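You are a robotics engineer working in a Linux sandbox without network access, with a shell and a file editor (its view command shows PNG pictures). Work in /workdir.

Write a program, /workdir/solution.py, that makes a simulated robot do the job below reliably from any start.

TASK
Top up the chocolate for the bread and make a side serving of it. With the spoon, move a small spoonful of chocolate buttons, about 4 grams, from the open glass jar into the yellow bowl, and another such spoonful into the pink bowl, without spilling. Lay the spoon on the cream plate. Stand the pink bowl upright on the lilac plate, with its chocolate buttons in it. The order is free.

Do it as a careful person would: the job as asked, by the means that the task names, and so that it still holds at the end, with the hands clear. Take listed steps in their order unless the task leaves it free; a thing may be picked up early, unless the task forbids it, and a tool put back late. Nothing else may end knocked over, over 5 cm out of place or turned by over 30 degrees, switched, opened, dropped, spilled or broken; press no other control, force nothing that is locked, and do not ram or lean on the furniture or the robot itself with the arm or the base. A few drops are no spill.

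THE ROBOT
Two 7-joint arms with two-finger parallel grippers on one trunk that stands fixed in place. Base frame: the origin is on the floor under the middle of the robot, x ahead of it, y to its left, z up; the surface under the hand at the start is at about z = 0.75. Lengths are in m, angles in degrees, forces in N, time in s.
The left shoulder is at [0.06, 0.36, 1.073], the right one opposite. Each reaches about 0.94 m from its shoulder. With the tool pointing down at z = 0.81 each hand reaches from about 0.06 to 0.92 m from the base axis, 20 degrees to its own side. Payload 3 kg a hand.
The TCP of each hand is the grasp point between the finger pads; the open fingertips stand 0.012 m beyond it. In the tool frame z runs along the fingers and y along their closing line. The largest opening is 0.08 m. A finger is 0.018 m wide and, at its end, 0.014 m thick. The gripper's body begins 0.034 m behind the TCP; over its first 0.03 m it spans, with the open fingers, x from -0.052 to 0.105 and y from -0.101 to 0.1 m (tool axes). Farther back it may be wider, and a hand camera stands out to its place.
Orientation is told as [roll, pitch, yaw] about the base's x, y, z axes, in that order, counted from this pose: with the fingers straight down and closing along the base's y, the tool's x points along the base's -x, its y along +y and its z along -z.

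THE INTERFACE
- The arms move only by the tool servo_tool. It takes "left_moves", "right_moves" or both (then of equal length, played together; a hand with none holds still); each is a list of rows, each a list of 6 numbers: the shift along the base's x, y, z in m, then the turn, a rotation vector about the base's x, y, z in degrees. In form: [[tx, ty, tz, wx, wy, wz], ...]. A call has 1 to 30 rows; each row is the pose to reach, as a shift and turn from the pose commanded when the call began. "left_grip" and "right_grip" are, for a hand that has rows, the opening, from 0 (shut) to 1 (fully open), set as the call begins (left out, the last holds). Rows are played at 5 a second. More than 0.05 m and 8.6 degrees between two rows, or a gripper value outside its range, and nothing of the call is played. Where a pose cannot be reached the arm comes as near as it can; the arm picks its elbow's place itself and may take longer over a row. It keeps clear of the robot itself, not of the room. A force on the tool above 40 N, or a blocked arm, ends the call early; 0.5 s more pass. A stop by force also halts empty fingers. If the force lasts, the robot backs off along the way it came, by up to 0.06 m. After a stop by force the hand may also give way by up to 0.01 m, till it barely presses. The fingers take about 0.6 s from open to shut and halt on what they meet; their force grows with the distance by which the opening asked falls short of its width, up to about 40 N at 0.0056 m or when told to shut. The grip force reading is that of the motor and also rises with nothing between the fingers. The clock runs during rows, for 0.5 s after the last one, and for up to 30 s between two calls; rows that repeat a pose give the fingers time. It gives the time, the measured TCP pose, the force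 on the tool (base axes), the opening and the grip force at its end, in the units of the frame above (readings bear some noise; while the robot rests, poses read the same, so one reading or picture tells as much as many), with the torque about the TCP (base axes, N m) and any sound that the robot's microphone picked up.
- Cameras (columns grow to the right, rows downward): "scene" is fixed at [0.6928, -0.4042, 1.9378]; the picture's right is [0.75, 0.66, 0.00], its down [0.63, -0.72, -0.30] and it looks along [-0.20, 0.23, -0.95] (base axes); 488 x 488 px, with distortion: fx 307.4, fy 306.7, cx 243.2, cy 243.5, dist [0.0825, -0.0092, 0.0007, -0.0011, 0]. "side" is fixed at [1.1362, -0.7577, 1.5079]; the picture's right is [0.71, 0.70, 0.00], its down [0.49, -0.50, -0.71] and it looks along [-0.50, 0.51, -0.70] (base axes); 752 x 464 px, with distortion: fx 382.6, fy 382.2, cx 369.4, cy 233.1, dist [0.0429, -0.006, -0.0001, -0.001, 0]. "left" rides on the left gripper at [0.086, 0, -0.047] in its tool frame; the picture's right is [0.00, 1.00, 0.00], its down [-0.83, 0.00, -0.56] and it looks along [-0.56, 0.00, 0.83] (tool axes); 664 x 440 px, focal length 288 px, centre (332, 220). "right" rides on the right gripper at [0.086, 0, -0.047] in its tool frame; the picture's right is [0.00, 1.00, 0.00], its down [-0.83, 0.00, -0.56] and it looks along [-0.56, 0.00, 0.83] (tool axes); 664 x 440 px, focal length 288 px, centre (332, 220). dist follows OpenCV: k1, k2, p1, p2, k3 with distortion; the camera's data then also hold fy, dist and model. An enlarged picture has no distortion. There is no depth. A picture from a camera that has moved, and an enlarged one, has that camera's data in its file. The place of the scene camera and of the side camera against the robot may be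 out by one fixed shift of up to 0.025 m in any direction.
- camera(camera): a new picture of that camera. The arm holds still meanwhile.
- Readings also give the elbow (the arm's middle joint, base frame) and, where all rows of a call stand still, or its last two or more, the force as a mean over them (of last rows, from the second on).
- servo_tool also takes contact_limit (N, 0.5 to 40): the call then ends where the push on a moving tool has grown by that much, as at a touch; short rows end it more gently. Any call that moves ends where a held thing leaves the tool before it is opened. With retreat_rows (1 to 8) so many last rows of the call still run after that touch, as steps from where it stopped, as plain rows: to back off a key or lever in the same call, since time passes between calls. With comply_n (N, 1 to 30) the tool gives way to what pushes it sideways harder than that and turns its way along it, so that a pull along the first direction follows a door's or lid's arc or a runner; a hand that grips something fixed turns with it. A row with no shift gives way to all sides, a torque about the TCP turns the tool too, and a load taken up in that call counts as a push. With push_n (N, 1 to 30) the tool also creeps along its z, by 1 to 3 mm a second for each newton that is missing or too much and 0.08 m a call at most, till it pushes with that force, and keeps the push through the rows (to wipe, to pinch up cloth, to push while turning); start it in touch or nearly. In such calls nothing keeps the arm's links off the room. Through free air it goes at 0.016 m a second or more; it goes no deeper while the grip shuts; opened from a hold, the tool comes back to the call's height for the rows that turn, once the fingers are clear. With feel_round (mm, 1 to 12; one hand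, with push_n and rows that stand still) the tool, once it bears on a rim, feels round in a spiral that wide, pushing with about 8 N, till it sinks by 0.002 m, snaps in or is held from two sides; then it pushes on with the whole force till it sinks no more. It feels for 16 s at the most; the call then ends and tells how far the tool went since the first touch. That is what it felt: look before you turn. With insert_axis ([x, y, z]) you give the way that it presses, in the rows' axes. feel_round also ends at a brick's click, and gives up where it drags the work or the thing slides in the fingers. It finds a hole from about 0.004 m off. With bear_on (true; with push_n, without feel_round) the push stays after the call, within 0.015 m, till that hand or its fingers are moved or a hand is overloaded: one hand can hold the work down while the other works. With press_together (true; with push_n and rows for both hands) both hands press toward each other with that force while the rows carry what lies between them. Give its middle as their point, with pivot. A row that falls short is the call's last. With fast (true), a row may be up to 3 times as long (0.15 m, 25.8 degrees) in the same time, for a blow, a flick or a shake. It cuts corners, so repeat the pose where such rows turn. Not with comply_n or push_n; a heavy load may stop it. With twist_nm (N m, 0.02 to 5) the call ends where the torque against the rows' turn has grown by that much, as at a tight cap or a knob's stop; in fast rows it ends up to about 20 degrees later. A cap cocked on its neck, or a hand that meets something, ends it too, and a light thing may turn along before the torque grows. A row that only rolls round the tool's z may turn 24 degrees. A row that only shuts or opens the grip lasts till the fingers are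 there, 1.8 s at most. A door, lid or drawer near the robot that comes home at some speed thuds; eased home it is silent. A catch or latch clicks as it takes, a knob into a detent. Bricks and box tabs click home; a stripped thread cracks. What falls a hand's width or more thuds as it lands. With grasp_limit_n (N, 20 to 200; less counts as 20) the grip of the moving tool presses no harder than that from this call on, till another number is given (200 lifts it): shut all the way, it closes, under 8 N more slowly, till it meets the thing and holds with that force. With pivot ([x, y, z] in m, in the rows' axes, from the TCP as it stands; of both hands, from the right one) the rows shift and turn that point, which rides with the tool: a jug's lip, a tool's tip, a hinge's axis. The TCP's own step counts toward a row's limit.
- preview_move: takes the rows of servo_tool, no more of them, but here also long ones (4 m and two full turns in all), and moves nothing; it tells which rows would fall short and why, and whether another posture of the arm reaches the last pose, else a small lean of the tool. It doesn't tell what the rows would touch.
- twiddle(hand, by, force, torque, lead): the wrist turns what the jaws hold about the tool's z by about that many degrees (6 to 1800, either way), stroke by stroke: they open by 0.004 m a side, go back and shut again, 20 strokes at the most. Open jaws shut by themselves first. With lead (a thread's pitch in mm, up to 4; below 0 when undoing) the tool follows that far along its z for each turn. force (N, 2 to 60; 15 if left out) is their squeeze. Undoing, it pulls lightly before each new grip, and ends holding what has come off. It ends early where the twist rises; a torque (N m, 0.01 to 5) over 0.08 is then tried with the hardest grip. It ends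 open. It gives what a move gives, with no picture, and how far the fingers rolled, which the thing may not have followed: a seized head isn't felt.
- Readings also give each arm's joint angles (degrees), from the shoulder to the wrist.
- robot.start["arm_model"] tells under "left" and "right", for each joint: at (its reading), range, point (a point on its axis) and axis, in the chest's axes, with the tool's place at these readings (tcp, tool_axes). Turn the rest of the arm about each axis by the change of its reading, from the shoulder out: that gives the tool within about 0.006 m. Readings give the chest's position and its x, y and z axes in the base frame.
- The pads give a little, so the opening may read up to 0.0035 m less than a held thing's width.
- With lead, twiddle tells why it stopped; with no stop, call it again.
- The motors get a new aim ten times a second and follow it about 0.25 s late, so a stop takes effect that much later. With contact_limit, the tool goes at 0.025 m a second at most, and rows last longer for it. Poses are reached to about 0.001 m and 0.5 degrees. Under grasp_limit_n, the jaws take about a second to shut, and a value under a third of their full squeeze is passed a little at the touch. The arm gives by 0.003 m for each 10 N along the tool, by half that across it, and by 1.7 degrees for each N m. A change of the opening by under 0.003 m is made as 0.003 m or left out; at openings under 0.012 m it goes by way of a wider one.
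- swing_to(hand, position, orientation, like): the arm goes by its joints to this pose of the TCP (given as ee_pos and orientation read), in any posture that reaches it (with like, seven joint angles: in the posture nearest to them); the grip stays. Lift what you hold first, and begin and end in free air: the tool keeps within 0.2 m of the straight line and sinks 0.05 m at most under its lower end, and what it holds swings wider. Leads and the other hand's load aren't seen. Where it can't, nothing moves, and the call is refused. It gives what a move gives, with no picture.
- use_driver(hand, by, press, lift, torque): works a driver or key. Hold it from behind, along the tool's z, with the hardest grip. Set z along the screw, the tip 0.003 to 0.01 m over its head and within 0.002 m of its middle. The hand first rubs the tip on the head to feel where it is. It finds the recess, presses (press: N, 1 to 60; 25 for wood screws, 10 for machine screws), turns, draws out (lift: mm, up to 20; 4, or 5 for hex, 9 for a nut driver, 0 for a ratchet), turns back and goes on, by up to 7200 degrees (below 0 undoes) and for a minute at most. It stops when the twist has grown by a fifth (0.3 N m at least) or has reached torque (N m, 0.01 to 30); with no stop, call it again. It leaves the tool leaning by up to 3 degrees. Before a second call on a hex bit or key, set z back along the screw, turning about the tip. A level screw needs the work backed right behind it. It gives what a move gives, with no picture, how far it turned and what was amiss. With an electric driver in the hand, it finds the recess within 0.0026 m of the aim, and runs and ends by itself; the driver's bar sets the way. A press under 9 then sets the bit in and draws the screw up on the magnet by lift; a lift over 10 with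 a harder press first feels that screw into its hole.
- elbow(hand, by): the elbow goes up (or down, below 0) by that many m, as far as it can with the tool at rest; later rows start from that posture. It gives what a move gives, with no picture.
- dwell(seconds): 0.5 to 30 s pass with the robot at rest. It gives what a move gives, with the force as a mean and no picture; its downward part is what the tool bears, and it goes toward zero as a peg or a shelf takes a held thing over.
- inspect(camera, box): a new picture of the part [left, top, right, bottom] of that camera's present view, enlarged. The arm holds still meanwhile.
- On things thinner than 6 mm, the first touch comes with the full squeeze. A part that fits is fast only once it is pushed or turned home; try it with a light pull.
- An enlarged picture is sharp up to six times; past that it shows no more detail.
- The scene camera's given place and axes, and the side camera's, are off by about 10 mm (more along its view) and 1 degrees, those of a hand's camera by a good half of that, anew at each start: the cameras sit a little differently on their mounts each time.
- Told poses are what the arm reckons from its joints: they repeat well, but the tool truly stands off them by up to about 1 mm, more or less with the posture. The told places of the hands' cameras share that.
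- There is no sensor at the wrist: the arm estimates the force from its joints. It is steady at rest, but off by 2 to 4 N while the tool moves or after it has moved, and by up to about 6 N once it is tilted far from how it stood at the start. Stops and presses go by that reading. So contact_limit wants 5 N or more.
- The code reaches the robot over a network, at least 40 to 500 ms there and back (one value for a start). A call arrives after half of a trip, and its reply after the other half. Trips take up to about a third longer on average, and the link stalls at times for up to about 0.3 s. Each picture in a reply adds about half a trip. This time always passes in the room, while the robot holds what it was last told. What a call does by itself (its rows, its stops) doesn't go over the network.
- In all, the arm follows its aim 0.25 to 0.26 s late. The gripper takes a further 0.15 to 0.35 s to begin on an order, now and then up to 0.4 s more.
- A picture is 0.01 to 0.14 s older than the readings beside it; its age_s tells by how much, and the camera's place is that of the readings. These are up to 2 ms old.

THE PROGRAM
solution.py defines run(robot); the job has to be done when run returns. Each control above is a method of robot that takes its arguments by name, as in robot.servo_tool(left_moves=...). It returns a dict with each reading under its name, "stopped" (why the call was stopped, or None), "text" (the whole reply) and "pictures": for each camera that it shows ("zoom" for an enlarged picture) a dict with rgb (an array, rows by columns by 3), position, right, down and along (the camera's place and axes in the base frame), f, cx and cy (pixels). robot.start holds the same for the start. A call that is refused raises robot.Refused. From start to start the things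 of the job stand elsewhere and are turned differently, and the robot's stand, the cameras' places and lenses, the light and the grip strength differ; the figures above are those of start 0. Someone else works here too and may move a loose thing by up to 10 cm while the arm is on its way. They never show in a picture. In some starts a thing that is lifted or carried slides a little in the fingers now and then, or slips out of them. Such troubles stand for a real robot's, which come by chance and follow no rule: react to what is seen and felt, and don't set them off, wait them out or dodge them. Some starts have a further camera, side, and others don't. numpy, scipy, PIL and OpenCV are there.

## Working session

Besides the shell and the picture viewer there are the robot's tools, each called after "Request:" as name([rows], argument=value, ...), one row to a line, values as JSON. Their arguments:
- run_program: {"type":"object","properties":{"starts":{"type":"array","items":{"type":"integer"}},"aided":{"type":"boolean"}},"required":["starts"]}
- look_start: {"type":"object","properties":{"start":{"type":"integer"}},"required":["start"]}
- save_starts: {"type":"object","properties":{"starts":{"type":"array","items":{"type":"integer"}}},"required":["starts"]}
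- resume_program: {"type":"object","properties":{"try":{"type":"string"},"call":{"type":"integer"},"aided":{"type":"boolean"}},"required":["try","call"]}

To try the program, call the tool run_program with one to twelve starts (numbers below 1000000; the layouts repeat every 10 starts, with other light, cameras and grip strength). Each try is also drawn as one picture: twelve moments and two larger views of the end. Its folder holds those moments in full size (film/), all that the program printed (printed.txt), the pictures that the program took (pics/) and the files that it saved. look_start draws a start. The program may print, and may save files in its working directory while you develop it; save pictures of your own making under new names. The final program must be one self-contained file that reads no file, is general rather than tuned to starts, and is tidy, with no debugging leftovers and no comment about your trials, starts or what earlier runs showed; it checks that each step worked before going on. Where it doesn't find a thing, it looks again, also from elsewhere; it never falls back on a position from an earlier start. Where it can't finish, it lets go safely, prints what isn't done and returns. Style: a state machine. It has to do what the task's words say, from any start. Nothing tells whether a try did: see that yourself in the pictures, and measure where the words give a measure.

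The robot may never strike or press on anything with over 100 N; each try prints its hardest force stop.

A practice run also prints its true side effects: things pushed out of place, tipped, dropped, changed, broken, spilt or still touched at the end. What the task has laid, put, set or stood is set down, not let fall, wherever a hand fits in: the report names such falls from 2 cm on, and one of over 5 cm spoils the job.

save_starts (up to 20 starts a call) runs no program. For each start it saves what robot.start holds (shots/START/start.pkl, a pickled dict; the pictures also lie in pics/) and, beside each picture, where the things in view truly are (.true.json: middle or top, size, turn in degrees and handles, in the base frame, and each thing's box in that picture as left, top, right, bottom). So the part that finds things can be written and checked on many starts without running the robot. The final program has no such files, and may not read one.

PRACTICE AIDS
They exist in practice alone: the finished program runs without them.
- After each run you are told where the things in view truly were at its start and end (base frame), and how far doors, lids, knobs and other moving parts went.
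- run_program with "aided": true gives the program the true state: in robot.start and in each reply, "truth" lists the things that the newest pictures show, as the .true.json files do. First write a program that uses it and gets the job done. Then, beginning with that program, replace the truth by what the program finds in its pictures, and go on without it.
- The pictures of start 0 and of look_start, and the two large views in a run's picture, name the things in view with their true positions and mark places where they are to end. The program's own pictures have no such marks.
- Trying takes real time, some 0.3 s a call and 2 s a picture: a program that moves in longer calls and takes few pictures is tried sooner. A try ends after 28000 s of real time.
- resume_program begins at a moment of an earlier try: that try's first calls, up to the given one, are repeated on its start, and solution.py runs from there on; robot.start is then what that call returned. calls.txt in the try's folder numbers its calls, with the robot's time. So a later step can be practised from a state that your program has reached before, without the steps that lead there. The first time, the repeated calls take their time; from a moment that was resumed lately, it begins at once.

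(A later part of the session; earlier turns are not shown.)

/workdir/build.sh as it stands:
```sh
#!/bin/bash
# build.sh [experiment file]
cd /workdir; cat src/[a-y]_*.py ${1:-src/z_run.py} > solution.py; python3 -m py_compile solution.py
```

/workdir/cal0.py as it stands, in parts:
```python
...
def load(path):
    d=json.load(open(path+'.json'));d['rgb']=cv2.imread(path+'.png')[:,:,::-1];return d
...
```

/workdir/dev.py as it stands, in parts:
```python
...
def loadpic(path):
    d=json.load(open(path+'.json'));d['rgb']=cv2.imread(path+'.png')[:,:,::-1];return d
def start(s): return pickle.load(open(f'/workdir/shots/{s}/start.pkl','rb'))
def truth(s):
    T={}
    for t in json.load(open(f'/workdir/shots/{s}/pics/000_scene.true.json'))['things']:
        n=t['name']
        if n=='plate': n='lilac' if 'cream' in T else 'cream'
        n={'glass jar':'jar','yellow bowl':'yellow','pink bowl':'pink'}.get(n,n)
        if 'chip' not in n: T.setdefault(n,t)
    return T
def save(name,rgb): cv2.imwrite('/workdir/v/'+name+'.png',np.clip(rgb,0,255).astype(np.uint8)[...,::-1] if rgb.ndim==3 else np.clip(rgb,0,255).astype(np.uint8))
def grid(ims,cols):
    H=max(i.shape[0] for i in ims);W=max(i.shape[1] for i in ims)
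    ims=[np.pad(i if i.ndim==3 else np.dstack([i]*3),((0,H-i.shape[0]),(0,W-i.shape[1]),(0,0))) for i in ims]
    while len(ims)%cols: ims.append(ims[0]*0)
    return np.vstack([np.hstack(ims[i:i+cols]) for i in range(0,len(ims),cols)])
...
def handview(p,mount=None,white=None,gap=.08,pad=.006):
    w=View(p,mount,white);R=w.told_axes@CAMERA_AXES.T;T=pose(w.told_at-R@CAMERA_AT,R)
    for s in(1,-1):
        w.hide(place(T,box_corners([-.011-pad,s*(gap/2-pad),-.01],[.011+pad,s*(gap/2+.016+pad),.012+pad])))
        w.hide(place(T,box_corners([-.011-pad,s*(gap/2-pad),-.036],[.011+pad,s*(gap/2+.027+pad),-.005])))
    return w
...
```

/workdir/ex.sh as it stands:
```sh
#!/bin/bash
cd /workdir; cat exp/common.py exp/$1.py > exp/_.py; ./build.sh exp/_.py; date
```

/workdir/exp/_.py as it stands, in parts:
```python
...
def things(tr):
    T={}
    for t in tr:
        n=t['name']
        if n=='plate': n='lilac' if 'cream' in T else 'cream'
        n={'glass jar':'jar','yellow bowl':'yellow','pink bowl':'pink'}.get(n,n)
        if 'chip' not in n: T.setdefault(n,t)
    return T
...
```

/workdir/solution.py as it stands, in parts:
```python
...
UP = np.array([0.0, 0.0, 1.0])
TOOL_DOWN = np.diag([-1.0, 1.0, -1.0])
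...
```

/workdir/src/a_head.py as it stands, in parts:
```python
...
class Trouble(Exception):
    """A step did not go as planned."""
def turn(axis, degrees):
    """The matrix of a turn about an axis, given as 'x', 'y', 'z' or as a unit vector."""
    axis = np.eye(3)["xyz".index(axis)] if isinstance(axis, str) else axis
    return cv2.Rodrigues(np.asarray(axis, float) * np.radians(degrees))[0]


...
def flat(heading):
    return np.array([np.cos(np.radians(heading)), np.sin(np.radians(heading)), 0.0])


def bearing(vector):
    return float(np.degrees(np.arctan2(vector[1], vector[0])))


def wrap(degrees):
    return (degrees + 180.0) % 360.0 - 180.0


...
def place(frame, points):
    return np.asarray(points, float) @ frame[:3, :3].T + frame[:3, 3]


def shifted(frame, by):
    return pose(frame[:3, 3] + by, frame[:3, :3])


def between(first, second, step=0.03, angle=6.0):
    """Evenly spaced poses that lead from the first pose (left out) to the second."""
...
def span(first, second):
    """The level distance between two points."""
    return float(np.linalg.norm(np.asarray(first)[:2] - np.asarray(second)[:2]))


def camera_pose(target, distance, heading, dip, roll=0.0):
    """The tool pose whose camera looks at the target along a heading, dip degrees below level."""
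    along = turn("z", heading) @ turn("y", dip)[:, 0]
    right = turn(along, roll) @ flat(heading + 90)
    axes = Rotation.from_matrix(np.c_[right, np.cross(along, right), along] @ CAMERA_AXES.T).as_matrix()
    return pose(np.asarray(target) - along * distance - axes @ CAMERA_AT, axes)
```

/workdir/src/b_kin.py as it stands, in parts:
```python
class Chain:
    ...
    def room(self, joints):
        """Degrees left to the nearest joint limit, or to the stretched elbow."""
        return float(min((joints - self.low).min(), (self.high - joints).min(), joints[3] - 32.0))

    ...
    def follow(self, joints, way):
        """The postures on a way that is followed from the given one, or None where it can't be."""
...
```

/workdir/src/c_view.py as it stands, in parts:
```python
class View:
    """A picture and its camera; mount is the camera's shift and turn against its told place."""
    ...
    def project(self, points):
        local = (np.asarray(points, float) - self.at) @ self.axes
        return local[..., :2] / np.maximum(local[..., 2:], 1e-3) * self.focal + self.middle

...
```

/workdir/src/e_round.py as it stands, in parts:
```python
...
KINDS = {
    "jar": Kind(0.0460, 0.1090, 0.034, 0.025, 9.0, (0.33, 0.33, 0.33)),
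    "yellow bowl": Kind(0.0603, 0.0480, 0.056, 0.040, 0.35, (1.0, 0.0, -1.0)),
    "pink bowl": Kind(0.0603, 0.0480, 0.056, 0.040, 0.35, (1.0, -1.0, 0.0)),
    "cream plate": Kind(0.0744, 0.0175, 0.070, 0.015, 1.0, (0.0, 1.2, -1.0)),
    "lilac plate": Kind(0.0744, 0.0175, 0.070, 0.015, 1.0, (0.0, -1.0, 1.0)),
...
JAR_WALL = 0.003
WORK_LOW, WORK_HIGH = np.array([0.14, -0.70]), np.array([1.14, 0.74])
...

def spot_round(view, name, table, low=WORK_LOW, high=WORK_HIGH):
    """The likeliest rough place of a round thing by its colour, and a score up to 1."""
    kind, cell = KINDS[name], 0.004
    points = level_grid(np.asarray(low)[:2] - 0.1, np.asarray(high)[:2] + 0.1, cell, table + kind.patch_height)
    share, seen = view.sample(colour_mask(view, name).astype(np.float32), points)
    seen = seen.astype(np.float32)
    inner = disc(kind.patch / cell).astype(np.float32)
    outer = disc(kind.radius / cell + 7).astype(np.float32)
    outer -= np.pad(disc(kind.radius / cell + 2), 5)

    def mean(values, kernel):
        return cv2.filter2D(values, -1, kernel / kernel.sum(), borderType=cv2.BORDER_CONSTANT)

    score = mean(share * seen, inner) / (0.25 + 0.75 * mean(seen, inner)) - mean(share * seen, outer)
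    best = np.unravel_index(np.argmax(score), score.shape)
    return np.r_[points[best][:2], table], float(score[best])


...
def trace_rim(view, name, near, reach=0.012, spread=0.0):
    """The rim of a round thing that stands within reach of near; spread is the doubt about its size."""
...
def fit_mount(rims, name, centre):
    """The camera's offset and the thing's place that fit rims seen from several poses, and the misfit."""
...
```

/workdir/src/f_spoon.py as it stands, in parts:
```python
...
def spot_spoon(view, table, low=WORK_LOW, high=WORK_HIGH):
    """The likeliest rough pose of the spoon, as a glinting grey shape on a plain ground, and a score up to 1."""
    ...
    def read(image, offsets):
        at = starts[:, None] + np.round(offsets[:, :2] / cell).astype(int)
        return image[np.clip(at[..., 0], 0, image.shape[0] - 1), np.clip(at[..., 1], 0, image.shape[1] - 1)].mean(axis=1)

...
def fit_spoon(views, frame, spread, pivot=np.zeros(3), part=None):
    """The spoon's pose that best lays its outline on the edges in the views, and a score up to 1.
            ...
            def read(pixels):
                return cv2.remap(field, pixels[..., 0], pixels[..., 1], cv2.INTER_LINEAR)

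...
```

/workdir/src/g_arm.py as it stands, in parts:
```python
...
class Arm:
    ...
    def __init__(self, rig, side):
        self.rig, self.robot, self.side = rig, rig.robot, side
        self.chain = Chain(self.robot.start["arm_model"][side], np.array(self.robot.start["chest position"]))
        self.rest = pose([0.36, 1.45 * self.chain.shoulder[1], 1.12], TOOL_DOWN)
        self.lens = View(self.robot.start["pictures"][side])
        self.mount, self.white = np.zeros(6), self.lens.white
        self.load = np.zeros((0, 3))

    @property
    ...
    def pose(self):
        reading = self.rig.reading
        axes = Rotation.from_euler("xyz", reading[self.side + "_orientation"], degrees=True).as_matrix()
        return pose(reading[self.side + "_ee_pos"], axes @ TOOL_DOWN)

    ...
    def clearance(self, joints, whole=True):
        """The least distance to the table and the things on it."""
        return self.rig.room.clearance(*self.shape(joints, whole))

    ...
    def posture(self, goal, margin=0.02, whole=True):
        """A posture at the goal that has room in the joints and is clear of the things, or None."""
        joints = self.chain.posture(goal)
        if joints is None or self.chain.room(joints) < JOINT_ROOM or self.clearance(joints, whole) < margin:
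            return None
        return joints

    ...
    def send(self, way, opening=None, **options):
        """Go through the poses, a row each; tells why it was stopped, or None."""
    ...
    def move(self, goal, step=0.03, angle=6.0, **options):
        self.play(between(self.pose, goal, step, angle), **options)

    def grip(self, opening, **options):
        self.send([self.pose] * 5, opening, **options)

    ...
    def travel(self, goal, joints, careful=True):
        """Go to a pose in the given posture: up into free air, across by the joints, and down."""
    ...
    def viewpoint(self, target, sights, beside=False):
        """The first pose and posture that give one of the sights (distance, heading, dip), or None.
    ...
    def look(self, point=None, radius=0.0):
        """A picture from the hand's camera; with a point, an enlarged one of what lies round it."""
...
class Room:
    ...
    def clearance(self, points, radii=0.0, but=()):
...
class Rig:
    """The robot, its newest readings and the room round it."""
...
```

View /workdir/v/a.png

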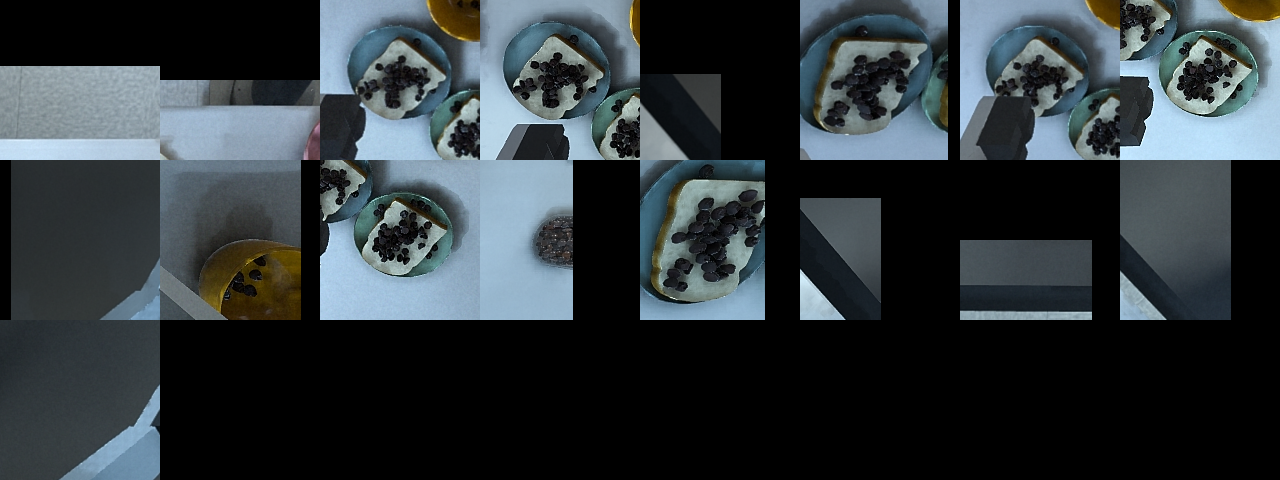

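```bash
cd /workdir && python3 - <<'E'
s=open('src/e_round.py').read()
s=s.replace('''def spot_round(view, name, table, low=WORK_LOW, high=WORK_HIGH):
    """The likeliest rough place of a round thing by its colour, and a score up to 1."""''','''def spot_round(view, name, table, low=WORK_LOW, high=WORK_HIGH, avoid=()):
    """The likeliest rough place of a round thing by its colour, away from places to avoid, and a score up to 1."""''')
s=s.replace('''    best = np.unravel_index(np.argmax(score), score.shape)
    return np.r_[points[best][:2], table]''','''    for centre in avoid:
        score[np.linalg.norm(points[..., :2] - centre[:2], axis=2) < 0.06] = 0.0
    best = np.unravel_index(np.argmax(score), score.shape)
    return np.r_[points[best][:2], table]''')
open('src/e_round.py','w').write(s)
E
cat > src/i_find.py <<'E'


OVERVIEWS = [("left", 0.55, 0.24), ("right", 0.62, -0.28), ("right", 0.80, -0.35), ("left", 0.72, 0.35),
             ("left", 0.50, 0.00), ("right", 0.42, -0.25), ("left", 0.40, 0.40), ("right", 0.72, -0.02)]
SPOON_ON_TABLE = (0.005, 0.005, 0.0005, 1.0, 0.5, 3.0)


class Finder:
    """Finds and measures things with the hands' cameras, and notes them in the room."""

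    def __init__(self, rig):
        self.rig, self.room = rig, rig.room
        self.spoon = None
        self.ruled_out = {name: [] for name in KINDS}
        self.wide_views = []

    def go_and_see(self, arm, target, distance, dips=(85, 72, 60), turns=(0, -40, 40)):
        """Bring the camera over a point; tells whether it got there."""
        azimuth = bearing(target - arm.chain.shoulder)
        found = arm.viewpoint(target, [(distance, azimuth + by, dip) for dip in dips for by in turns])
        if found:
            arm.travel(*found)
        return bool(found)

    def overviews(self, near=None):
        """Wide views of the table, one after another, beginning near a place."""
        stands = OVERVIEWS if near is None else sorted(OVERVIEWS, key=lambda stand: span(stand[1:], near))
        for side, x, y in stands:
            arm = getattr(self.rig, side)
            found = arm.viewpoint(np.array([x, y, self.room.table]), [(0.52, 0, 80), (0.52, 0, 65), (0.45, 0, 55)])
            if found and not arm.laden:
                arm.travel(*found)
                self.wide_views.append(arm.look())
                yield self.wide_views[-1]

    def search(self, names, near=None):
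        """Look over the table till each of the things is seen, and note their rough places."""
        best = {name: (0.0, None) for name in names}
        for view in self.overviews(near):
            for name in names:
                if name == "spoon":
                    found, score = spot_spoon(view, self.room.table)
                else:
                    found, score = spot_round(view, name, self.room.table, avoid=self.ruled_out[name])
                if found is not None:
                    pixel = view.project(found[:3, 3] if name == "spoon" else found)
                    score -= 0.25 * np.abs((pixel - view.middle) / view.middle).max() ** 2
                    best[name] = max(best[name], (score, found), key=lambda entry: entry[0])
            if min(score for score, _ in best.values()) > 0.7:
                break
        for name, (score, found) in best.items():
            if score < 0.35:
                raise Trouble(f"the {name} is not to be seen")
            if name == "spoon":
                self.spoon = found
            else:
                self.room.things[name] = found

    def measure(self, arm, name):
        """The rim of a round thing from where the camera is now, or None; its place is noted."""
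        view, near = arm.look(), self.room.things[name]
        rough, score = spot_round(view, name, near[2], near - 0.06, near + 0.06, self.ruled_out[name])
        if score < 0.35:
            return None
        rims = [trace_rim(view, name, rough, 0.016)]
        if rims[0].support < 0.6 and span(near, rough) < 0.03:
            rims.append(trace_rim(view, name, near, 0.006))
        rim = max(rims, key=lambda rim: rim.support)
        if rim.support < 0.3 or abs(rim.radius - KINDS[name].radius) > 0.003:
            return None
        self.room.things[name] = rim.centre
        return rim

    def locate(self, arm, name):
        """Measure a round thing from above; where it isn't found, search for it and try again."""
        for attempt in range(6):
            near = self.room.things[name]
            turns = np.array([0, -40, 40]) + 50 * (attempt % 2)
            if not self.go_and_see(arm, near + UP * KINDS[name].height, 0.24 + 0.06 * (attempt % 2), turns=turns):
                raise Trouble(f"the {arm.side} camera can't get near the {name}")
            if self.measure(arm, name):
                if span(near, self.room.things[name]) < 0.05:
                    return self.room.things[name]
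            elif attempt % 2:
                self.ruled_out[name] = self.ruled_out[name][-1:] + [near] if attempt < 3 else []
                self.search([name], near)
        raise Trouble(f"the {name} can't be measured")

    def calibrate(self, arm, name):
        """Work out how the camera sits on the hand, from views of one rim from several sides."""
        for _ in range(3):
            near, rims = self.room.things[name], []
            azimuth = bearing(near - arm.chain.shoulder)
            for by, distance, aside in ((0, 0.11, 0.0), (-75, 0.11, 0.07), (60, 0.11, -0.07), (-150, 0.16, -0.1),
                                        (140, 0.14, 0.07), (-35, 0.17, -0.08), (30, 0.17, 0.08)):
                target = near + flat(azimuth + by + 90) * aside
                goal = camera_pose(target, distance + max(0.09, KINDS[name].height), azimuth + by, 88)
                joints = arm.posture(goal, 0.03)
                if joints is None or len(rims) == 4:
                    continue
                arm.travel(goal, joints)
                view = arm.look()
                rough, score = spot_round(view, name, near[2], near - 0.03, near + 0.03)
                rim = trace_rim(view, name, rough, 0.016, 0.004)
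                if score > 0.35 and rim.support > 0.3:
                    rims.append(rim)
                    near = rim.centre if len(rims) == 1 else near
            if len(rims) >= 3:
                mount, centre, misfit = fit_mount(rims, name, near)
                if misfit < 0.0012:
                    arm.mount, self.room.things[name] = mount, np.r_[centre[:2], self.room.table]
                    return
            self.ruled_out[name] = [] if rims else [near]
            self.search([name], near)
        raise Trouble(f"the {arm.side} camera can't be set up")

    def measure_spoon(self, arm):
        """The lying spoon's pose from where the camera is now, or None; it is noted."""
        view, near = arm.look(), self.spoon[:3, 3]
        rough, score = spot_spoon(view, self.room.table, near - 0.1, near + 0.1)
        fits = [fit_spoon([view], start, SPOON_ON_TABLE) for start in [self.spoon] + [rough] * (score > 0.5)]
        spoon, score = max(fits, key=lambda fit: fit[1])
        if score < 0.25:
            return None
        self.spoon = pose(np.r_[spoon[:2, 3], self.room.table], turn("z", bearing(spoon[:3, 0])))
        return self.spoon

    def locate_spoon(self):
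        """Measure the lying spoon from above; where it isn't found, search for it and try again."""
        for attempt in range(4):
            near = self.spoon[:3, 3]
            arms = sorted((self.rig.left, self.rig.right), key=lambda arm: span(arm.chain.shoulder, near))
            if any(self.go_and_see(arm, near, 0.27 + 0.05 * (attempt % 2)) and self.measure_spoon(arm) is not None
                   for arm in arms):
                return self.spoon
            self.search(["spoon"], near)
        raise Trouble("the spoon can't be measured")
E
python3 - <<'E'
s=open('/workdir/src/g_arm.py').read()
s=s.replace("        self.load = np.zeros((0, 3))\n","        self.load, self.laden = np.zeros((0, 3)), False\n")
open('/workdir/src/g_arm.py','w').write(s)
E
cat > src/k_spoonwork.py <<'E'


FINGER_END = 0.012
GRASP = pose([-0.035, 0.0, FINGER_END + 0.0008], TOOL_DOWN)
SPOON_POINTS = OUTLINE[::6] - [0, 0, 0.004]


def spoon_at(tip, heading, pitch):
    """The spoon's pose with its tip at a point, pointing along a heading and pitch degrees down."""
    axes = turn("z", heading) @ turn("y", pitch)
    return pose(tip - axes @ SPOON_TIP, axes)


def least_pitch(forward, height, margin):
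    """The least pitch at which the spoon, its tip that far past the jar's axis and that high, clears the rim."""
    rim = np.array([JAR_WALL / 2 - KINDS["jar"].radius, KINDS["jar"].height])
    along = np.linspace(SPOON_SHAPE[0, 0], SPOON_HOLLOW[0], 80)
    under = np.c_[along, 0 * along, np.interp(along, SPOON_SHAPE[:, 0], SPOON_SHAPE[:, 3])] - SPOON_TIP
    for pitch in np.arange(0.0, 90.0, 0.5):
        points = (under @ turn("y", pitch).T)[:, ::2] + [forward, height]
        if np.linalg.norm(np.maximum(points - rim, 0), axis=1).min() > margin:
            return pitch
    return 90.0


def scoop_stroke(depth, reach=0.040):
    """The stroke through the jar, as the tip's way past the axis, its height and the spoon's pitch."""
    stroke = [(-0.005, height, 74.0) for height in np.r_[np.linspace(0.13, 0.05, 5), np.linspace(0.043, depth, 7)]]
    stroke += [(forward, height, least_pitch(forward, height, 0.004) + 4)
               for forward, height in zip(np.linspace(-0.003, reach, 12), np.linspace(depth, depth + 0.002, 12))]
    stroke += [(reach, height, least_pitch(reach, height, 0.012)) for height in np.linspace(depth + 0.005, 0.125, 18)]
    return stroke + [(0.035, 0.13, 5.0), (0.03, 0.135, 0.0)]
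E
cat > exp/e4.py <<'E'
def run(robot):
    rig=Rig(robot);L,R=rig.left,rig.right;T=things(robot.start['truth']);F=Finder(rig);room=rig.room
    NM={'jar':'jar','yellow':'yellow bowl','pink':'pink bowl','cream':'cream plate','lilac':'lilac plate'}
    def err(): return ' '.join(f"{k} {span(T[k]['centre'],room.things[n])*1000:.1f}" for k,n in NM.items())+f" t={rig.reading['clock']:.0f}"
    F.search(list(KINDS)+['spoon'])
    F.calibrate(L,'jar');F.calibrate(R,'pink bowl');
    for n in('yellow bowl','cream plate','lilac plate'): F.locate(R,n)
    print(err())
    S=F.locate_spoon();a=span(S[:3,3],T['spoon']['centre'])
    goal=S@GRASP;q=L.posture(goal,.004,False)
    if q is None: print('no grasp',L.chain.posture(goal));return
    over=shifted(goal,UP*.07);L.travel(over,L.chain.follow(q,between(goal,over))[-1])
    S=F.measure_spoon(L);print('spoon',round(a*1000,1),((S[:3,3]-T['spoon']['centre'])@S[:3,:3]*1000).round(1),round(wrap(bearing(S[:3,0])-T['spoon']['yaw']),1),'clear',round(L.clearance(q,False),3))
    goal=S@GRASP
    L.move(shifted(goal,UP*.003),.015,opening=.035)
    st=L.send(between(L.pose,shifted(goal,-UP*.006),.0005),contact_limit=6)
    z=L.pose[2,3];print(st,z,rig.reading['left_ft_force'])
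    goal[2,3]=z+.0008
    L.send([shifted(goal,UP*.002)]);L.send([goal]);print(L.pose[2,3])
    L.grip(0);L.grip(0);g=L.gap
    L.move(shifted(L.pose,UP*.1),.015);print(g,L.gap,rig.reading['clock'])
E
./ex.sh e4
```

```text
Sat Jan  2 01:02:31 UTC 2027
```

Request:
run_program(starts=[0,1,2,3,5,9], aided=true)

```text
start 0: the program ran to its end; ended at 71 s after 49 calls; force stops 0; side effects: spoon is still touched; picture: runs/008_start0/film.png
truly, at the start (base frame, m): spoon middle [0.529, 0.21, 0.759], turned 92.0 degrees; glass jar middle [0.648, 0.356, 0.804], turned 43.0 degrees; yellow bowl middle [0.664, -0.089, 0.775], turned 168.0 degrees; pink bowl middle [0.392, -0.055, 0.775], turned 50.0 degrees; plate middle [0.453, -0.373, 0.759], turned 118.0 degrees; plate middle [0.891, -0.424, 0.759], turned -126.0 degrees; chocolate chip middle [0.661, -0.107, 0.759], turned 109.0 degrees; chocolate chip middle [0.79, 0.073, 0.777], turned -166.0 degrees; chocolate chip middle [0.657, -0.094, 0.759], turned 165.0 degrees; chocolate chip middle [0.644, -0.075, 0.762], turned 54.0 degrees; chocolate chip middle [0.801, 0.071, 0.779], turned -147.0 degrees; chocolate chip middle [0.775, 0.058, 0.766], turned 155.0 degrees; chocolate chip middle [0.806, 0.078, 0.777], turned 117.0 degrees; chocolate chip middle [0.678, -0.102, 0.759], turned 168.0 degrees; chocolate chip middle [0.656, -0.077, 0.759], turned -134.0 degrees; chocolate chip middle [0.666, -0.085, 0.759], turned 80.0 degrees
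truly, at the end (base frame, m): spoon middle [0.528, 0.21, 0.858], turned 91.0 degrees; glass jar middle [0.648, 0.356, 0.804], turned 43.0 degrees; yellow bowl middle [0.664, -0.089, 0.775], turned 168.0 degrees; pink bowl middle [0.392, -0.055, 0.775], turned 50.0 degrees; plate middle [0.453, -0.373, 0.759], turned 118.0 degrees; plate middle [0.891, -0.424, 0.759], turned -126.0 degrees; plate middle [0.831, -0.092, 0.759], turned -90.0 degrees; bread slice middle [0.84, -0.087, 0.767]; plate middle [0.833, 0.059, 0.759], turned -90.0 degrees; bread slice middle [0.838, 0.059, 0.767]
jar 0.4 yellow 1.7 pink 0.7 cream 1.6 lilac 1.9 t=51
spoon 0.4 [-2.7  0.5 -9. ] -0.3 clear 0.047
stopped in row 12 (left hand): the force on the tool changed by as much as was asked; the commanded pose now lies on the row's line, as far along as the tool got 0.7623 [2.1, 1.2, 0.4]
0.7625
0.0095 0.0095 71.0

start 1: the program ran to its end; ended at 70 s after 49 calls; force stops 0; side effects: spoon is still touched; picture: runs/008_start1/film.png
truly, at the start (base frame, m): spoon middle [0.406, 0.185, 0.759], turned -21.0 degrees; glass jar middle [0.64, 0.45, 0.804], turned 99.0 degrees; yellow bowl middle [0.606, 0.037, 0.775], turned -90.0 degrees; pink bowl middle [0.353, 0.005, 0.775], turned 24.0 degrees; plate middle [0.435, -0.343, 0.759], turned -14.0 degrees; plate middle [0.851, -0.228, 0.759], turned 88.0 degrees; chocolate chip middle [0.74, 0.123, 0.777], turned -166.0 degrees; chocolate chip middle [0.756, 0.128, 0.777], turned 117.0 degrees; chocolate chip middle [0.751, 0.121, 0.779], turned -147.0 degrees; chocolate chip middle [0.772, 0.136, 0.777], turned 97.0 degrees; chocolate chip middle [0.763, 0.118, 0.777], turned 141.0 degrees; chocolate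 chip middle [0.725, 0.108, 0.766], turned 155.0 degrees; chocolate chip middle [0.742, 0.097, 0.777], turned 85.0 degrees; chocolate chip middle [0.753, 0.107, 0.777], turned 18.0 degrees; chocolate chip middle [0.773, 0.161, 0.765], turned 127.0 degrees; chocolate chip middle [0.773, 0.117, 0.779], turned 137.0 degrees
truly, at the end (base frame, m): spoon middle [0.405, 0.185, 0.858], turned -20.0 degrees; glass jar middle [0.64, 0.45, 0.804], turned 99.0 degrees; yellow bowl middle [0.606, 0.037, 0.775], turned -90.0 degrees; pink bowl middle [0.353, 0.005, 0.775], turned 24.0 degrees; plate middle [0.435, -0.343, 0.759], turned -14.0 degrees; plate middle [0.851, -0.228, 0.759], turned 88.0 degrees; chocolate chip middle [0.831, -0.069, 0.779], turned 13.0 degrees; chocolate chip middle [0.785, -0.072, 0.777], turned -63.0 degrees; chocolate chip middle [0.819, -0.068, 0.777], turned 5.0 degrees; chocolate chip middle [0.81, -0.064, 0.779], turned -109.0 degrees; chocolate chip middle [0.815, -0.056, 0.777], turned -48.0 degrees; chocolate chip middle [0.781, -0.058, 0.777], turned 180.0 degrees; chocolate chip middle [0.834, -0.056, 0.778], turned 89.0 degrees; chocolate chip middle [0.796, -0.053, 0.779], turned -17.0 degrees; chocolate chip middle [0.755, -0.054, 0.777], turned 10.0 degrees; chocolate chip middle [0.805, -0.042, 0.777], turned -53.0 degrees
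jar 1.1 yellow 1.3 pink 0.5 cream 0.4 lilac 0.9 t=51
spoon 1.1 [ 0.4 -1.4 -9. ] -0.2 clear 0.024
stopped in row 12 (left hand): the force on the tool changed by as much as was asked; the commanded pose now lies on the row's line, as far along as the tool got 0.762 [0.5, -1.0, 1.0]
0.7624
0.0098 0.0097 70.4

start 2: the program ran to its end; ended at 71 s after 50 calls; force stops 0; side effects: spoon is still touched; picture: runs/008_start2/film.png
truly, at the start (base frame, m): spoon middle [0.381, 0.19, 0.759], turned -61.0 degrees; glass jar middle [0.535, 0.208, 0.804], turned 140.0 degrees; yellow bowl middle [0.556, -0.064, 0.775], turned -90.0 degrees; pink bowl middle [0.395, -0.054, 0.775], turned -11.0 degrees; plate middle [0.453, -0.443, 0.759], turned -93.0 degrees; plate middle [0.752, -0.362, 0.759], turned -119.0 degrees; chocolate chip middle [0.706, 0.028, 0.777], turned 117.0 degrees; chocolate chip middle [0.722, 0.036, 0.777], turned 97.0 degrees; chocolate chip middle [0.69, 0.023, 0.777], turned -166.0 degrees; chocolate chip middle [0.701, 0.021, 0.779], turned -147.0 degrees; chocolate chip middle [0.713, 0.018, 0.777], turned 141.0 degrees; chocolate chip middle [0.723, 0.017, 0.779], turned 137.0 degrees; chocolate chip middle [0.723, 0.061, 0.765], turned 127.0 degrees; chocolate chip middle [0.703, 0.006, 0.777], turned 18.0 degrees; chocolate chip middle [0.719, 0.009, 0.777], turned -77.0 degrees; chocolate chip middle [0.74, 0.061, 0.765], turned -63.0 degrees
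truly, at the end (base frame, m): spoon middle [0.381, 0.19, 0.859], turned -61.0 degrees; glass jar middle [0.535, 0.208, 0.804], turned 140.0 degrees; yellow bowl middle [0.556, -0.064, 0.775], turned -90.0 degrees; pink bowl middle [0.395, -0.054, 0.775], turned -11.0 degrees; plate middle [0.453, -0.443, 0.759], turned -93.0 degrees; plate middle [0.752, -0.362, 0.759], turned -119.0 degrees; chocolate chip middle [0.78, -0.169, 0.779], turned 13.0 degrees; chocolate chip middle [0.769, -0.168, 0.777], turned 5.0 degrees; chocolate chip middle [0.735, -0.172, 0.777], turned -63.0 degrees; chocolate chip middle [0.76, -0.164, 0.779], turned -109.0 degrees; chocolate chip middle [0.724, -0.161, 0.779], turned -80.0 degrees; chocolate chip middle [0.731, -0.158, 0.777], turned 180.0 degrees; chocolate chip middle [0.746, -0.153, 0.779], turned -17.0 degrees; chocolate chip middle [0.716, -0.154, 0.777], turned 96.0 degrees; chocolate chip middle [0.705, -0.155, 0.777], turned 10.0 degrees; chocolate chip middle [0.727, -0.147, 0.777], turned 113.0 degrees
jar 0.6 yellow 0.4 pink 0.2 cream 0.7 lilac 0.4 t=53
spoon 8.3 [ 3.4  0.7 -9. ] -0.3 clear 0.015
stopped in row 8 (left hand): the force on the tool changed by as much as was asked; the commanded pose now lies on the row's line, as far along as the tool got 0.7629 [0.6, -0.6, -1.9]
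0.7637
0.0093 0.0093 71.3

start 3: the program ran to its end; ended at 55 s after 37 calls; force stops 0; side effects: none; picture: runs/008_start3/film.png
truly, at the start (base frame, m): spoon middle [0.465, 0.255, 0.759], turned -113.0 degrees; glass jar middle [0.59, 0.331, 0.804], turned 104.0 degrees; yellow bowl middle [0.467, 0.053, 0.775], turned -36.0 degrees; pink bowl middle [0.345, -0.225, 0.775], turned 123.0 degrees; plate middle [0.555, -0.167, 0.759], turned 16.0 degrees; plate middle [0.739, -0.453, 0.759], turned -98.0 degrees; chocolate chip middle [0.468, 0.018, 0.773], turned 29.0 degrees; chocolate chip middle [0.477, 0.068, 0.759], turned -95.0 degrees; chocolate chip middle [0.465, 0.027, 0.769], turned 120.0 degrees; chocolate chip middle [0.459, 0.07, 0.759], turned -36.0 degrees; chocolate chip middle [0.475, 0.054, 0.759], turned -39.0 degrees; chocolate chip middle [0.44, 0.068, 0.76], turned 21.0 degrees; chocolate chip middle [0.48, 0.031, 0.762], turned -150.0 degrees; chocolate chip middle [0.463, 0.05, 0.759], turned -124.0 degrees; chocolate chip middle [0.484, 0.04, 0.759], turned -74.0 degrees; chocolate chip middle [0.47, 0.038, 0.759], turned 22.0 degrees
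truly, at the end (base frame, m): spoon middle [0.465, 0.255, 0.759], turned -113.0 degrees; glass jar middle [0.59, 0.331, 0.804], turned 104.0 degrees; yellow bowl middle [0.467, 0.053, 0.775], turned -36.0 degrees; pink bowl middle [0.345, -0.225, 0.775], turned 123.0 degrees; plate middle [0.555, -0.167, 0.759], turned 16.0 degrees; plate middle [0.739, -0.453, 0.759], turned -98.0 degrees; chocolate chip middle [0.477, 0.068, 0.759], turned -95.0 degrees; chocolate chip middle [0.459, 0.07, 0.759], turned -36.0 degrees; chocolate chip middle [0.44, 0.068, 0.76], turned 21.0 degrees; chocolate chip middle [0.475, 0.054, 0.759], turned -39.0 degrees; chocolate chip middle [0.463, 0.05, 0.759], turned -124.0 degrees; chocolate chip middle [0.445, 0.048, 0.76], turned 29.0 degrees; chocolate chip middle [0.484, 0.04, 0.759], turned -74.0 degrees; chocolate chip middle [0.47, 0.038, 0.759], turned 22.0 degrees; chocolate chip middle [0.48, 0.031, 0.762], turned -150.0 degrees; chocolate chip middle [0.465, 0.027, 0.769], turned 120.0 degrees
jar 0.2 yellow 0.5 pink 0.2 cream 0.3 lilac 0.6 t=52
no grasp [ -2.3558  22.2442   8.4376 148.5465 -18.82     9.9483 -89.1799]

start 5: the program crashed; ended at 19 s after 10 calls; force stops 0; side effects: none; picture: runs/008_start5/film.png
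truly, at the start (base frame, m): spoon middle [0.342, 0.181, 0.759], turned -79.0 degrees; glass jar middle [0.703, 0.314, 0.804], turned 52.0 degrees; yellow bowl middle [0.61, 0.012, 0.775], turned 59.0 degrees; pink bowl middle [0.388, -0.092, 0.775], turned -95.0 degrees; plate middle [0.458, -0.313, 0.759], turned 154.0 degrees; plate middle [0.767, -0.453, 0.759], turned 3.0 degrees; chocolate chip middle [0.74, 0.073, 0.777], turned -166.0 degrees; chocolate chip middle [0.756, 0.078, 0.777], turned 117.0 degrees; chocolate chip middle [0.751, 0.071, 0.779], turned -147.0 degrees; chocolate chip middle [0.772, 0.086, 0.777], turned 97.0 degrees; chocolate chip middle [0.633, 0.035, 0.76], turned 128.0 degrees; chocolate chip middle [0.644, 0.015, 0.773], turned 124.0 degrees; chocolate chip middle [0.773, 0.111, 0.765], turned 127.0 degrees; chocolate chip middle [0.621, 0.03, 0.759], turned 21.0 degrees; chocolate chip middle [0.63, 0.026, 0.762], turned -55.0 degrees; chocolate chip middle [0.725, 0.058, 0.766], turned 155.0 degrees
truly, at the end (base frame, m): spoon middle [0.342, 0.181, 0.759], turned -79.0 degrees; glass jar middle [0.703, 0.314, 0.804], turned 52.0 degrees; yellow bowl middle [0.61, 0.012, 0.775], turned 59.0 degrees; pink bowl middle [0.388, -0.092, 0.775], turned -95.0 degrees; plate middle [0.458, -0.313, 0.759], turned 154.0 degrees; plate middle [0.767, -0.453, 0.759], turned 3.0 degrees; chocolate chip middle [0.74, 0.073, 0.777], turned -166.0 degrees; chocolate chip middle [0.79, 0.111, 0.765], turned -63.0 degrees; chocolate chip middle [0.751, 0.071, 0.779], turned -147.0 degrees; chocolate chip middle [0.725, 0.058, 0.766], turned 155.0 degrees; chocolate chip middle [0.763, 0.068, 0.777], turned 141.0 degrees; chocolate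 chip middle [0.753, 0.056, 0.777], turned 18.0 degrees; chocolate chip middle [0.773, 0.067, 0.779], turned 137.0 degrees; chocolate chip middle [0.725, 0.047, 0.766], turned -94.0 degrees; chocolate chip middle [0.621, 0.03, 0.759], turned 21.0 degrees; chocolate chip middle [0.742, 0.047, 0.777], turned 84.0 degrees
Traceback (most recent call last):
  File "solution.py", line 941, in run
    F.calibrate(L,'jar');F.calibrate(R,'pink bowl');
    ~~~~~~~~~~~^^^^^^^^^
  File "solution.py", line 829, in calibrate
    arm.travel(goal, joints)
    ~~~~~~~~~~^^^^^^^^^^^^^^
  File "solution.py", line 645, in travel
    raise Trouble(f"the {self.side} arm has no free way")
<run_path>.Trouble: the left arm has no free way

start 9: the program crashed; ended at 64 s after 38 calls; force stops 0; side effects: none; picture: runs/008_start9/film.png
truly, at the start (base frame, m): spoon middle [0.317, 0.321, 0.759], turned 104.0 degrees; glass jar middle [0.592, 0.412, 0.804], turned 34.0 degrees; yellow bowl middle [0.454, -0.023, 0.775], turned 88.0 degrees; pink bowl middle [0.409, 0.129, 0.775], turned 179.0 degrees; plate middle [0.34, -0.28, 0.759], turned 37.0 degrees; plate middle [0.634, -0.408, 0.759], turned -52.0 degrees; chocolate chip middle [0.676, -0.103, 0.765], turned -29.0 degrees; chocolate chip middle [0.457, -0.054, 0.76], turned 145.0 degrees; chocolate chip middle [0.705, -0.105, 0.777], turned 10.0 degrees; chocolate chip middle [0.47, -0.039, 0.76], turned 153.0 degrees; chocolate chip middle [0.481, -0.035, 0.76], turned 128.0 degrees; chocolate chip middle [0.716, -0.104, 0.777], turned 96.0 degrees; chocolate chip middle [0.724, -0.111, 0.779], turned -80.0 degrees; chocolate chip middle [0.492, -0.014, 0.767], turned 51.0 degrees; chocolate chip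 middle [0.697, -0.07, 0.777], turned 155.0 degrees; chocolate chip middle [0.483, -0.016, 0.764], turned 160.0 degrees
truly, at the end (base frame, m): spoon middle [0.317, 0.321, 0.759], turned 104.0 degrees; glass jar middle [0.592, 0.412, 0.804], turned 34.0 degrees; yellow bowl middle [0.454, -0.023, 0.775], turned 88.0 degrees; pink bowl middle [0.409, 0.129, 0.775], turned 179.0 degrees; plate middle [0.34, -0.28, 0.759], turned 37.0 degrees; plate middle [0.634, -0.408, 0.759], turned -52.0 degrees; chocolate chip middle [0.735, -0.122, 0.777], turned -63.0 degrees; chocolate chip middle [0.705, -0.105, 0.777], turned 10.0 degrees; chocolate chip middle [0.769, -0.118, 0.777], turned 5.0 degrees; chocolate chip middle [0.731, -0.108, 0.777], turned 180.0 degrees; chocolate chip middle [0.76, -0.114, 0.779], turned -109.0 degrees; chocolate chip middle [0.78, -0.119, 0.779], turned 13.0 degrees; chocolate chip middle [0.746, -0.103, 0.779], turned -17.0 degrees; chocolate chip middle [0.765, -0.106, 0.777], turned -48.0 degrees; chocolate chip middle [0.736, -0.095, 0.777], turned 94.0 degrees; chocolate chip middle [0.713, -0.09, 0.777], turned 98.0 degrees
jar 0.8 yellow 0.6 pink 1.0 cream 0.8 lilac 1.1 t=60
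Traceback (most recent call last):
  File "solution.py", line 947, in run
    over=shifted(goal,UP*.07);L.travel(over,L.chain.follow(q,between(goal,over))[-1])
                                            ~~~~~~~~~~~~~~~~~~~~~~~~~~~~~~~~~~~~^^^^
TypeError: 'NoneType' object is not subscriptable
```

```bash
cd /workdir && ls runs/008_start2/pics | tr '\n' ' ' && cat > t3.py <<'E'
from dev import *
ims=[]
for s in(0,2):
    fs=sorted(glob.glob(f'runs/008_start{s}/pics/*_left.png'))[-2:]
    for f in fs: ims.append(cv2.imread(f)[...,::-1])
save('a',grid(ims,2))
E
python3 t3.py
```

```text
000_left.json 000_left.png 000_right.json 000_right.png 000_scene.json 000_scene.png 000_side.json 000_side.png 002_left.json 002_left.png 004_right.json 004_right.png 007_left.json 007_left.png 011_left.json 011_left.png 014_left.json 014_left.png 017_left.json 017_left.png 020_right.json 020_right.png 025_right.json 025_right.png 030_right.json 030_right.png 035_right.json 035_right.png 040_right.json 040_right.png 042_right.json 042_right.png 046_right.json 046_right.png 048_left.json 048_left.png 052_left.json 052_left.png 
```

View /workdir/v/a.png

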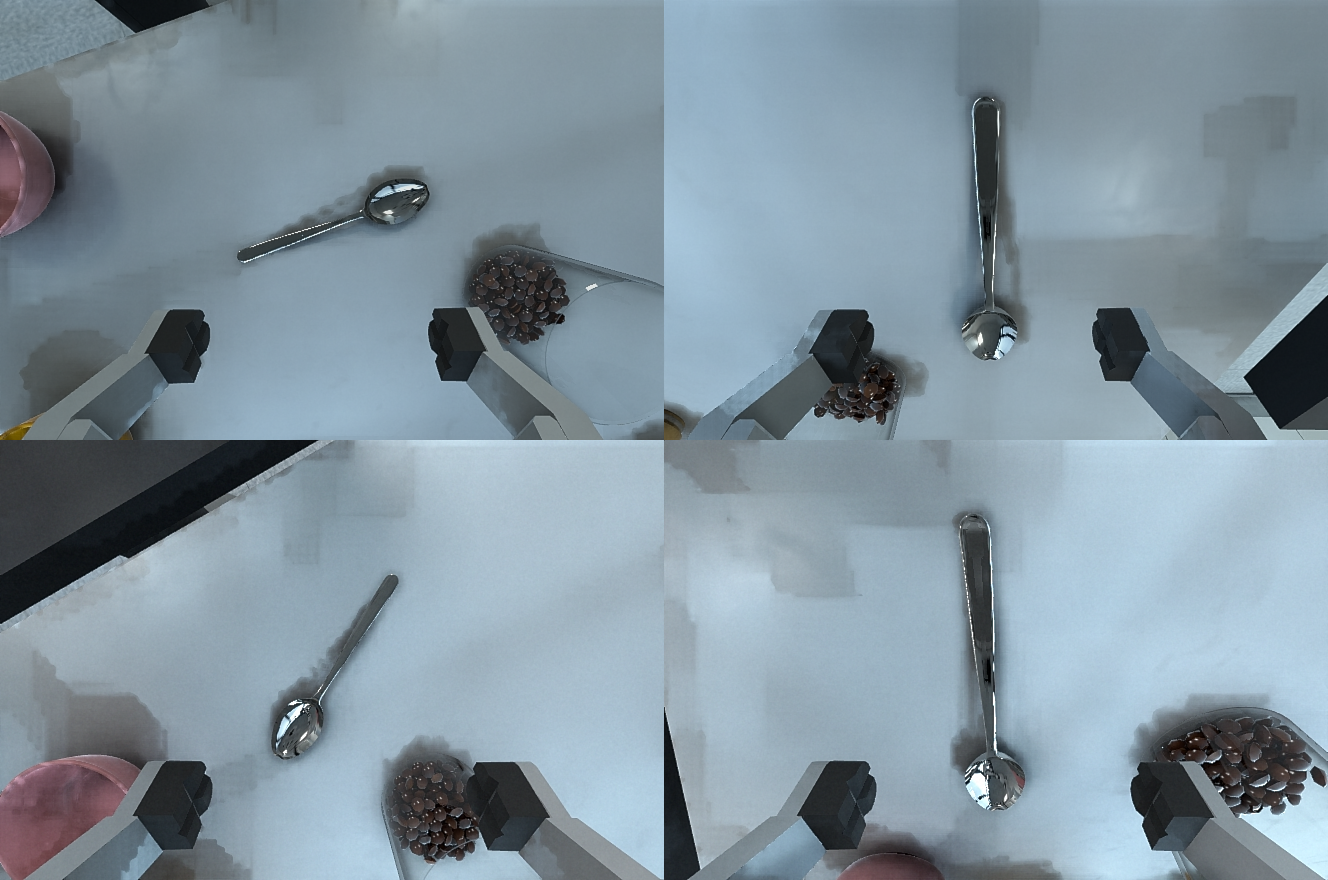

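```bash
cd /workdir && cat > mk_spoonset.py <<'E'
from dev import *
out=[]
M=pickle.load(open('mounts.pkl','rb'))
for s in(0,1,2,3,9):
    T=truth(s);fs=[f[:-4] for f in sorted(glob.glob(f'runs/008_start{s}/pics/*_left.png'))]
    white=View(loadpic(fs[0])).white;J=np.array([*T['jar']['centre'][:2],.75])
    rims=[]
    for f in fs[2:6]:
        w=handview(loadpic(f),None,white);c,_=spot_round(w,'jar',.75,J-.03,J+.03);rims.append(trace_rim(w,'jar',c,.016,.004))
    m,c,mis=fit_mount([r for r in rims if r.support>.3],'jar',J)
    S=pose([*T['spoon']['centre'][:2],.75],turn('z',T['spoon']['yaw']))
    for f in fs[6:]: out.append((f'{s}/{f[-8:-5]}',loadpic(f),m,white,S))
for s in range(10,20):
    V=pickle.load(open(f'runs/007_start{s}/views.pkl','rb'));T=V['truth']
    S=pose([*T['spoon']['centre'][:2],.75],turn('z',T['spoon']['yaw']));white=View(V['overL']).white
    for k in('spoon0','spoon0_z'): out.append((f'{s}/{k[5:]}',V[k],M[s,'jar'],white,S))
pickle.dump(out,open('spoonset.pkl','wb'))
E
python3 mk_spoonset.py; cat > t3.py <<'E'
from dev import *
import time
rng=np.random.default_rng(1);E=[];t=time.time()
for n,p,m,white,S in pickle.load(open('spoonset.pkl','rb')):
    w=handview(p,m,white);o=[]
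    for k in range(3):
        F0=S@pose([rng.uniform(-.008,.008),rng.uniform(-.004,.004),0],turn('z',rng.uniform(-3,3)))
        F,sc=fit_spoon([w],F0,SPOON_ON_TABLE);e=(np.linalg.inv(S)@F)[:3,3]*1000;E.append(e)
        o.append(f'{e[0]:.1f},{e[1]:.1f} ({sc:.2f})')
    print(n,*o)
E=np.array(E);print(E.mean(0),E.std(0),np.abs(E).max(0),(time.time()-t)/len(E))
E
python3 t3.py
```

```text
0/047 -0.0,0.4 (0.39) 0.1,0.4 (0.41) -0.1,0.4 (0.42)
0/051 -2.4,0.2 (0.39) -2.6,0.5 (0.39) -2.6,0.5 (0.39)
1/048 -3.7,-0.9 (0.34) -3.7,-0.9 (0.34) -0.7,-0.9 (0.33)
1/051 0.5,-1.4 (0.47) 0.5,-1.3 (0.47) 1.8,-1.4 (0.47)
2/048 0.2,4.6 (0.28) 0.0,4.5 (0.28) 0.1,4.5 (0.28)
2/052 1.8,0.7 (0.43) 0.7,0.8 (0.45) 3.4,0.7 (0.43)
3/045 1.3,-0.7 (0.44) 1.4,-0.6 (0.43) 1.4,-0.7 (0.44)
9/048 1.7,-0.8 (0.43) 1.8,-0.8 (0.43) 1.7,-0.8 (0.43)
10/0 0.1,-0.7 (0.44) 0.1,-0.7 (0.44) -0.0,-0.6 (0.42)
10/0_z 1.6,-1.0 (0.49) 1.7,-1.0 (0.49) 1.7,-1.0 (0.49)
11/0 0.6,0.4 (0.38) 0.5,0.4 (0.38) 0.6,0.4 (0.38)
11/0_z -0.5,0.1 (0.50) -0.5,0.2 (0.50) -0.5,0.1 (0.50)
12/0 2.9,6.2 (0.33) 0.8,-0.4 (0.35) 2.9,6.2 (0.33)
12/0_z 0.4,-0.4 (0.41) 0.4,-0.4 (0.41) 0.4,-0.4 (0.40)
13/0 -2.0,2.2 (0.39) -2.0,2.2 (0.39) -2.0,2.2 (0.39)
13/0_z 0.1,1.1 (0.48) 0.2,1.1 (0.48) 0.2,1.1 (0.48)
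14/0 -0.3,0.8 (0.43) -0.2,0.8 (0.43) -0.3,0.9 (0.44)
14/0_z 0.2,-0.1 (0.46) 0.2,-0.1 (0.46) 0.1,-0.1 (0.46)
15/0 2.6,2.1 (0.36) 2.5,2.1 (0.36) 2.5,2.1 (0.36)
15/0_z 0.1,0.4 (0.40) 0.1,0.4 (0.40) 0.6,0.4 (0.44)
16/0 -1.2,0.5 (0.41) -1.2,0.5 (0.41) -1.2,0.5 (0.41)
16/0_z -1.2,0.3 (0.44) -1.2,0.3 (0.43) -1.2,0.3 (0.43)
17/0 -1.1,0.2 (0.43) -1.1,0.3 (0.42) -2.0,0.1 (0.45)
17/0_z -1.2,0.5 (0.46) -1.2,0.5 (0.46) -1.2,0.6 (0.46)
18/0 -0.5,0.2 (0.33) -0.5,0.2 (0.33) -0.5,0.2 (0.33)
18/0_z 0.2,-0.2 (0.43) 0.2,-0.2 (0.43) 0.2,-0.2 (0.44)
19/0 -0.6,-1.4 (0.44) -0.4,-1.5 (0.44) -1.1,-1.4 (0.44)
19/0_z 0.9,-0.8 (0.49) 1.0,-0.7 (0.49) 1.3,-0.7 (0.48)
[0.0397 0.3834 0.475 ] [1.4115 1.5032 0.4276] [3.678  6.2009 1.81  ] 0.2906332015991211
```

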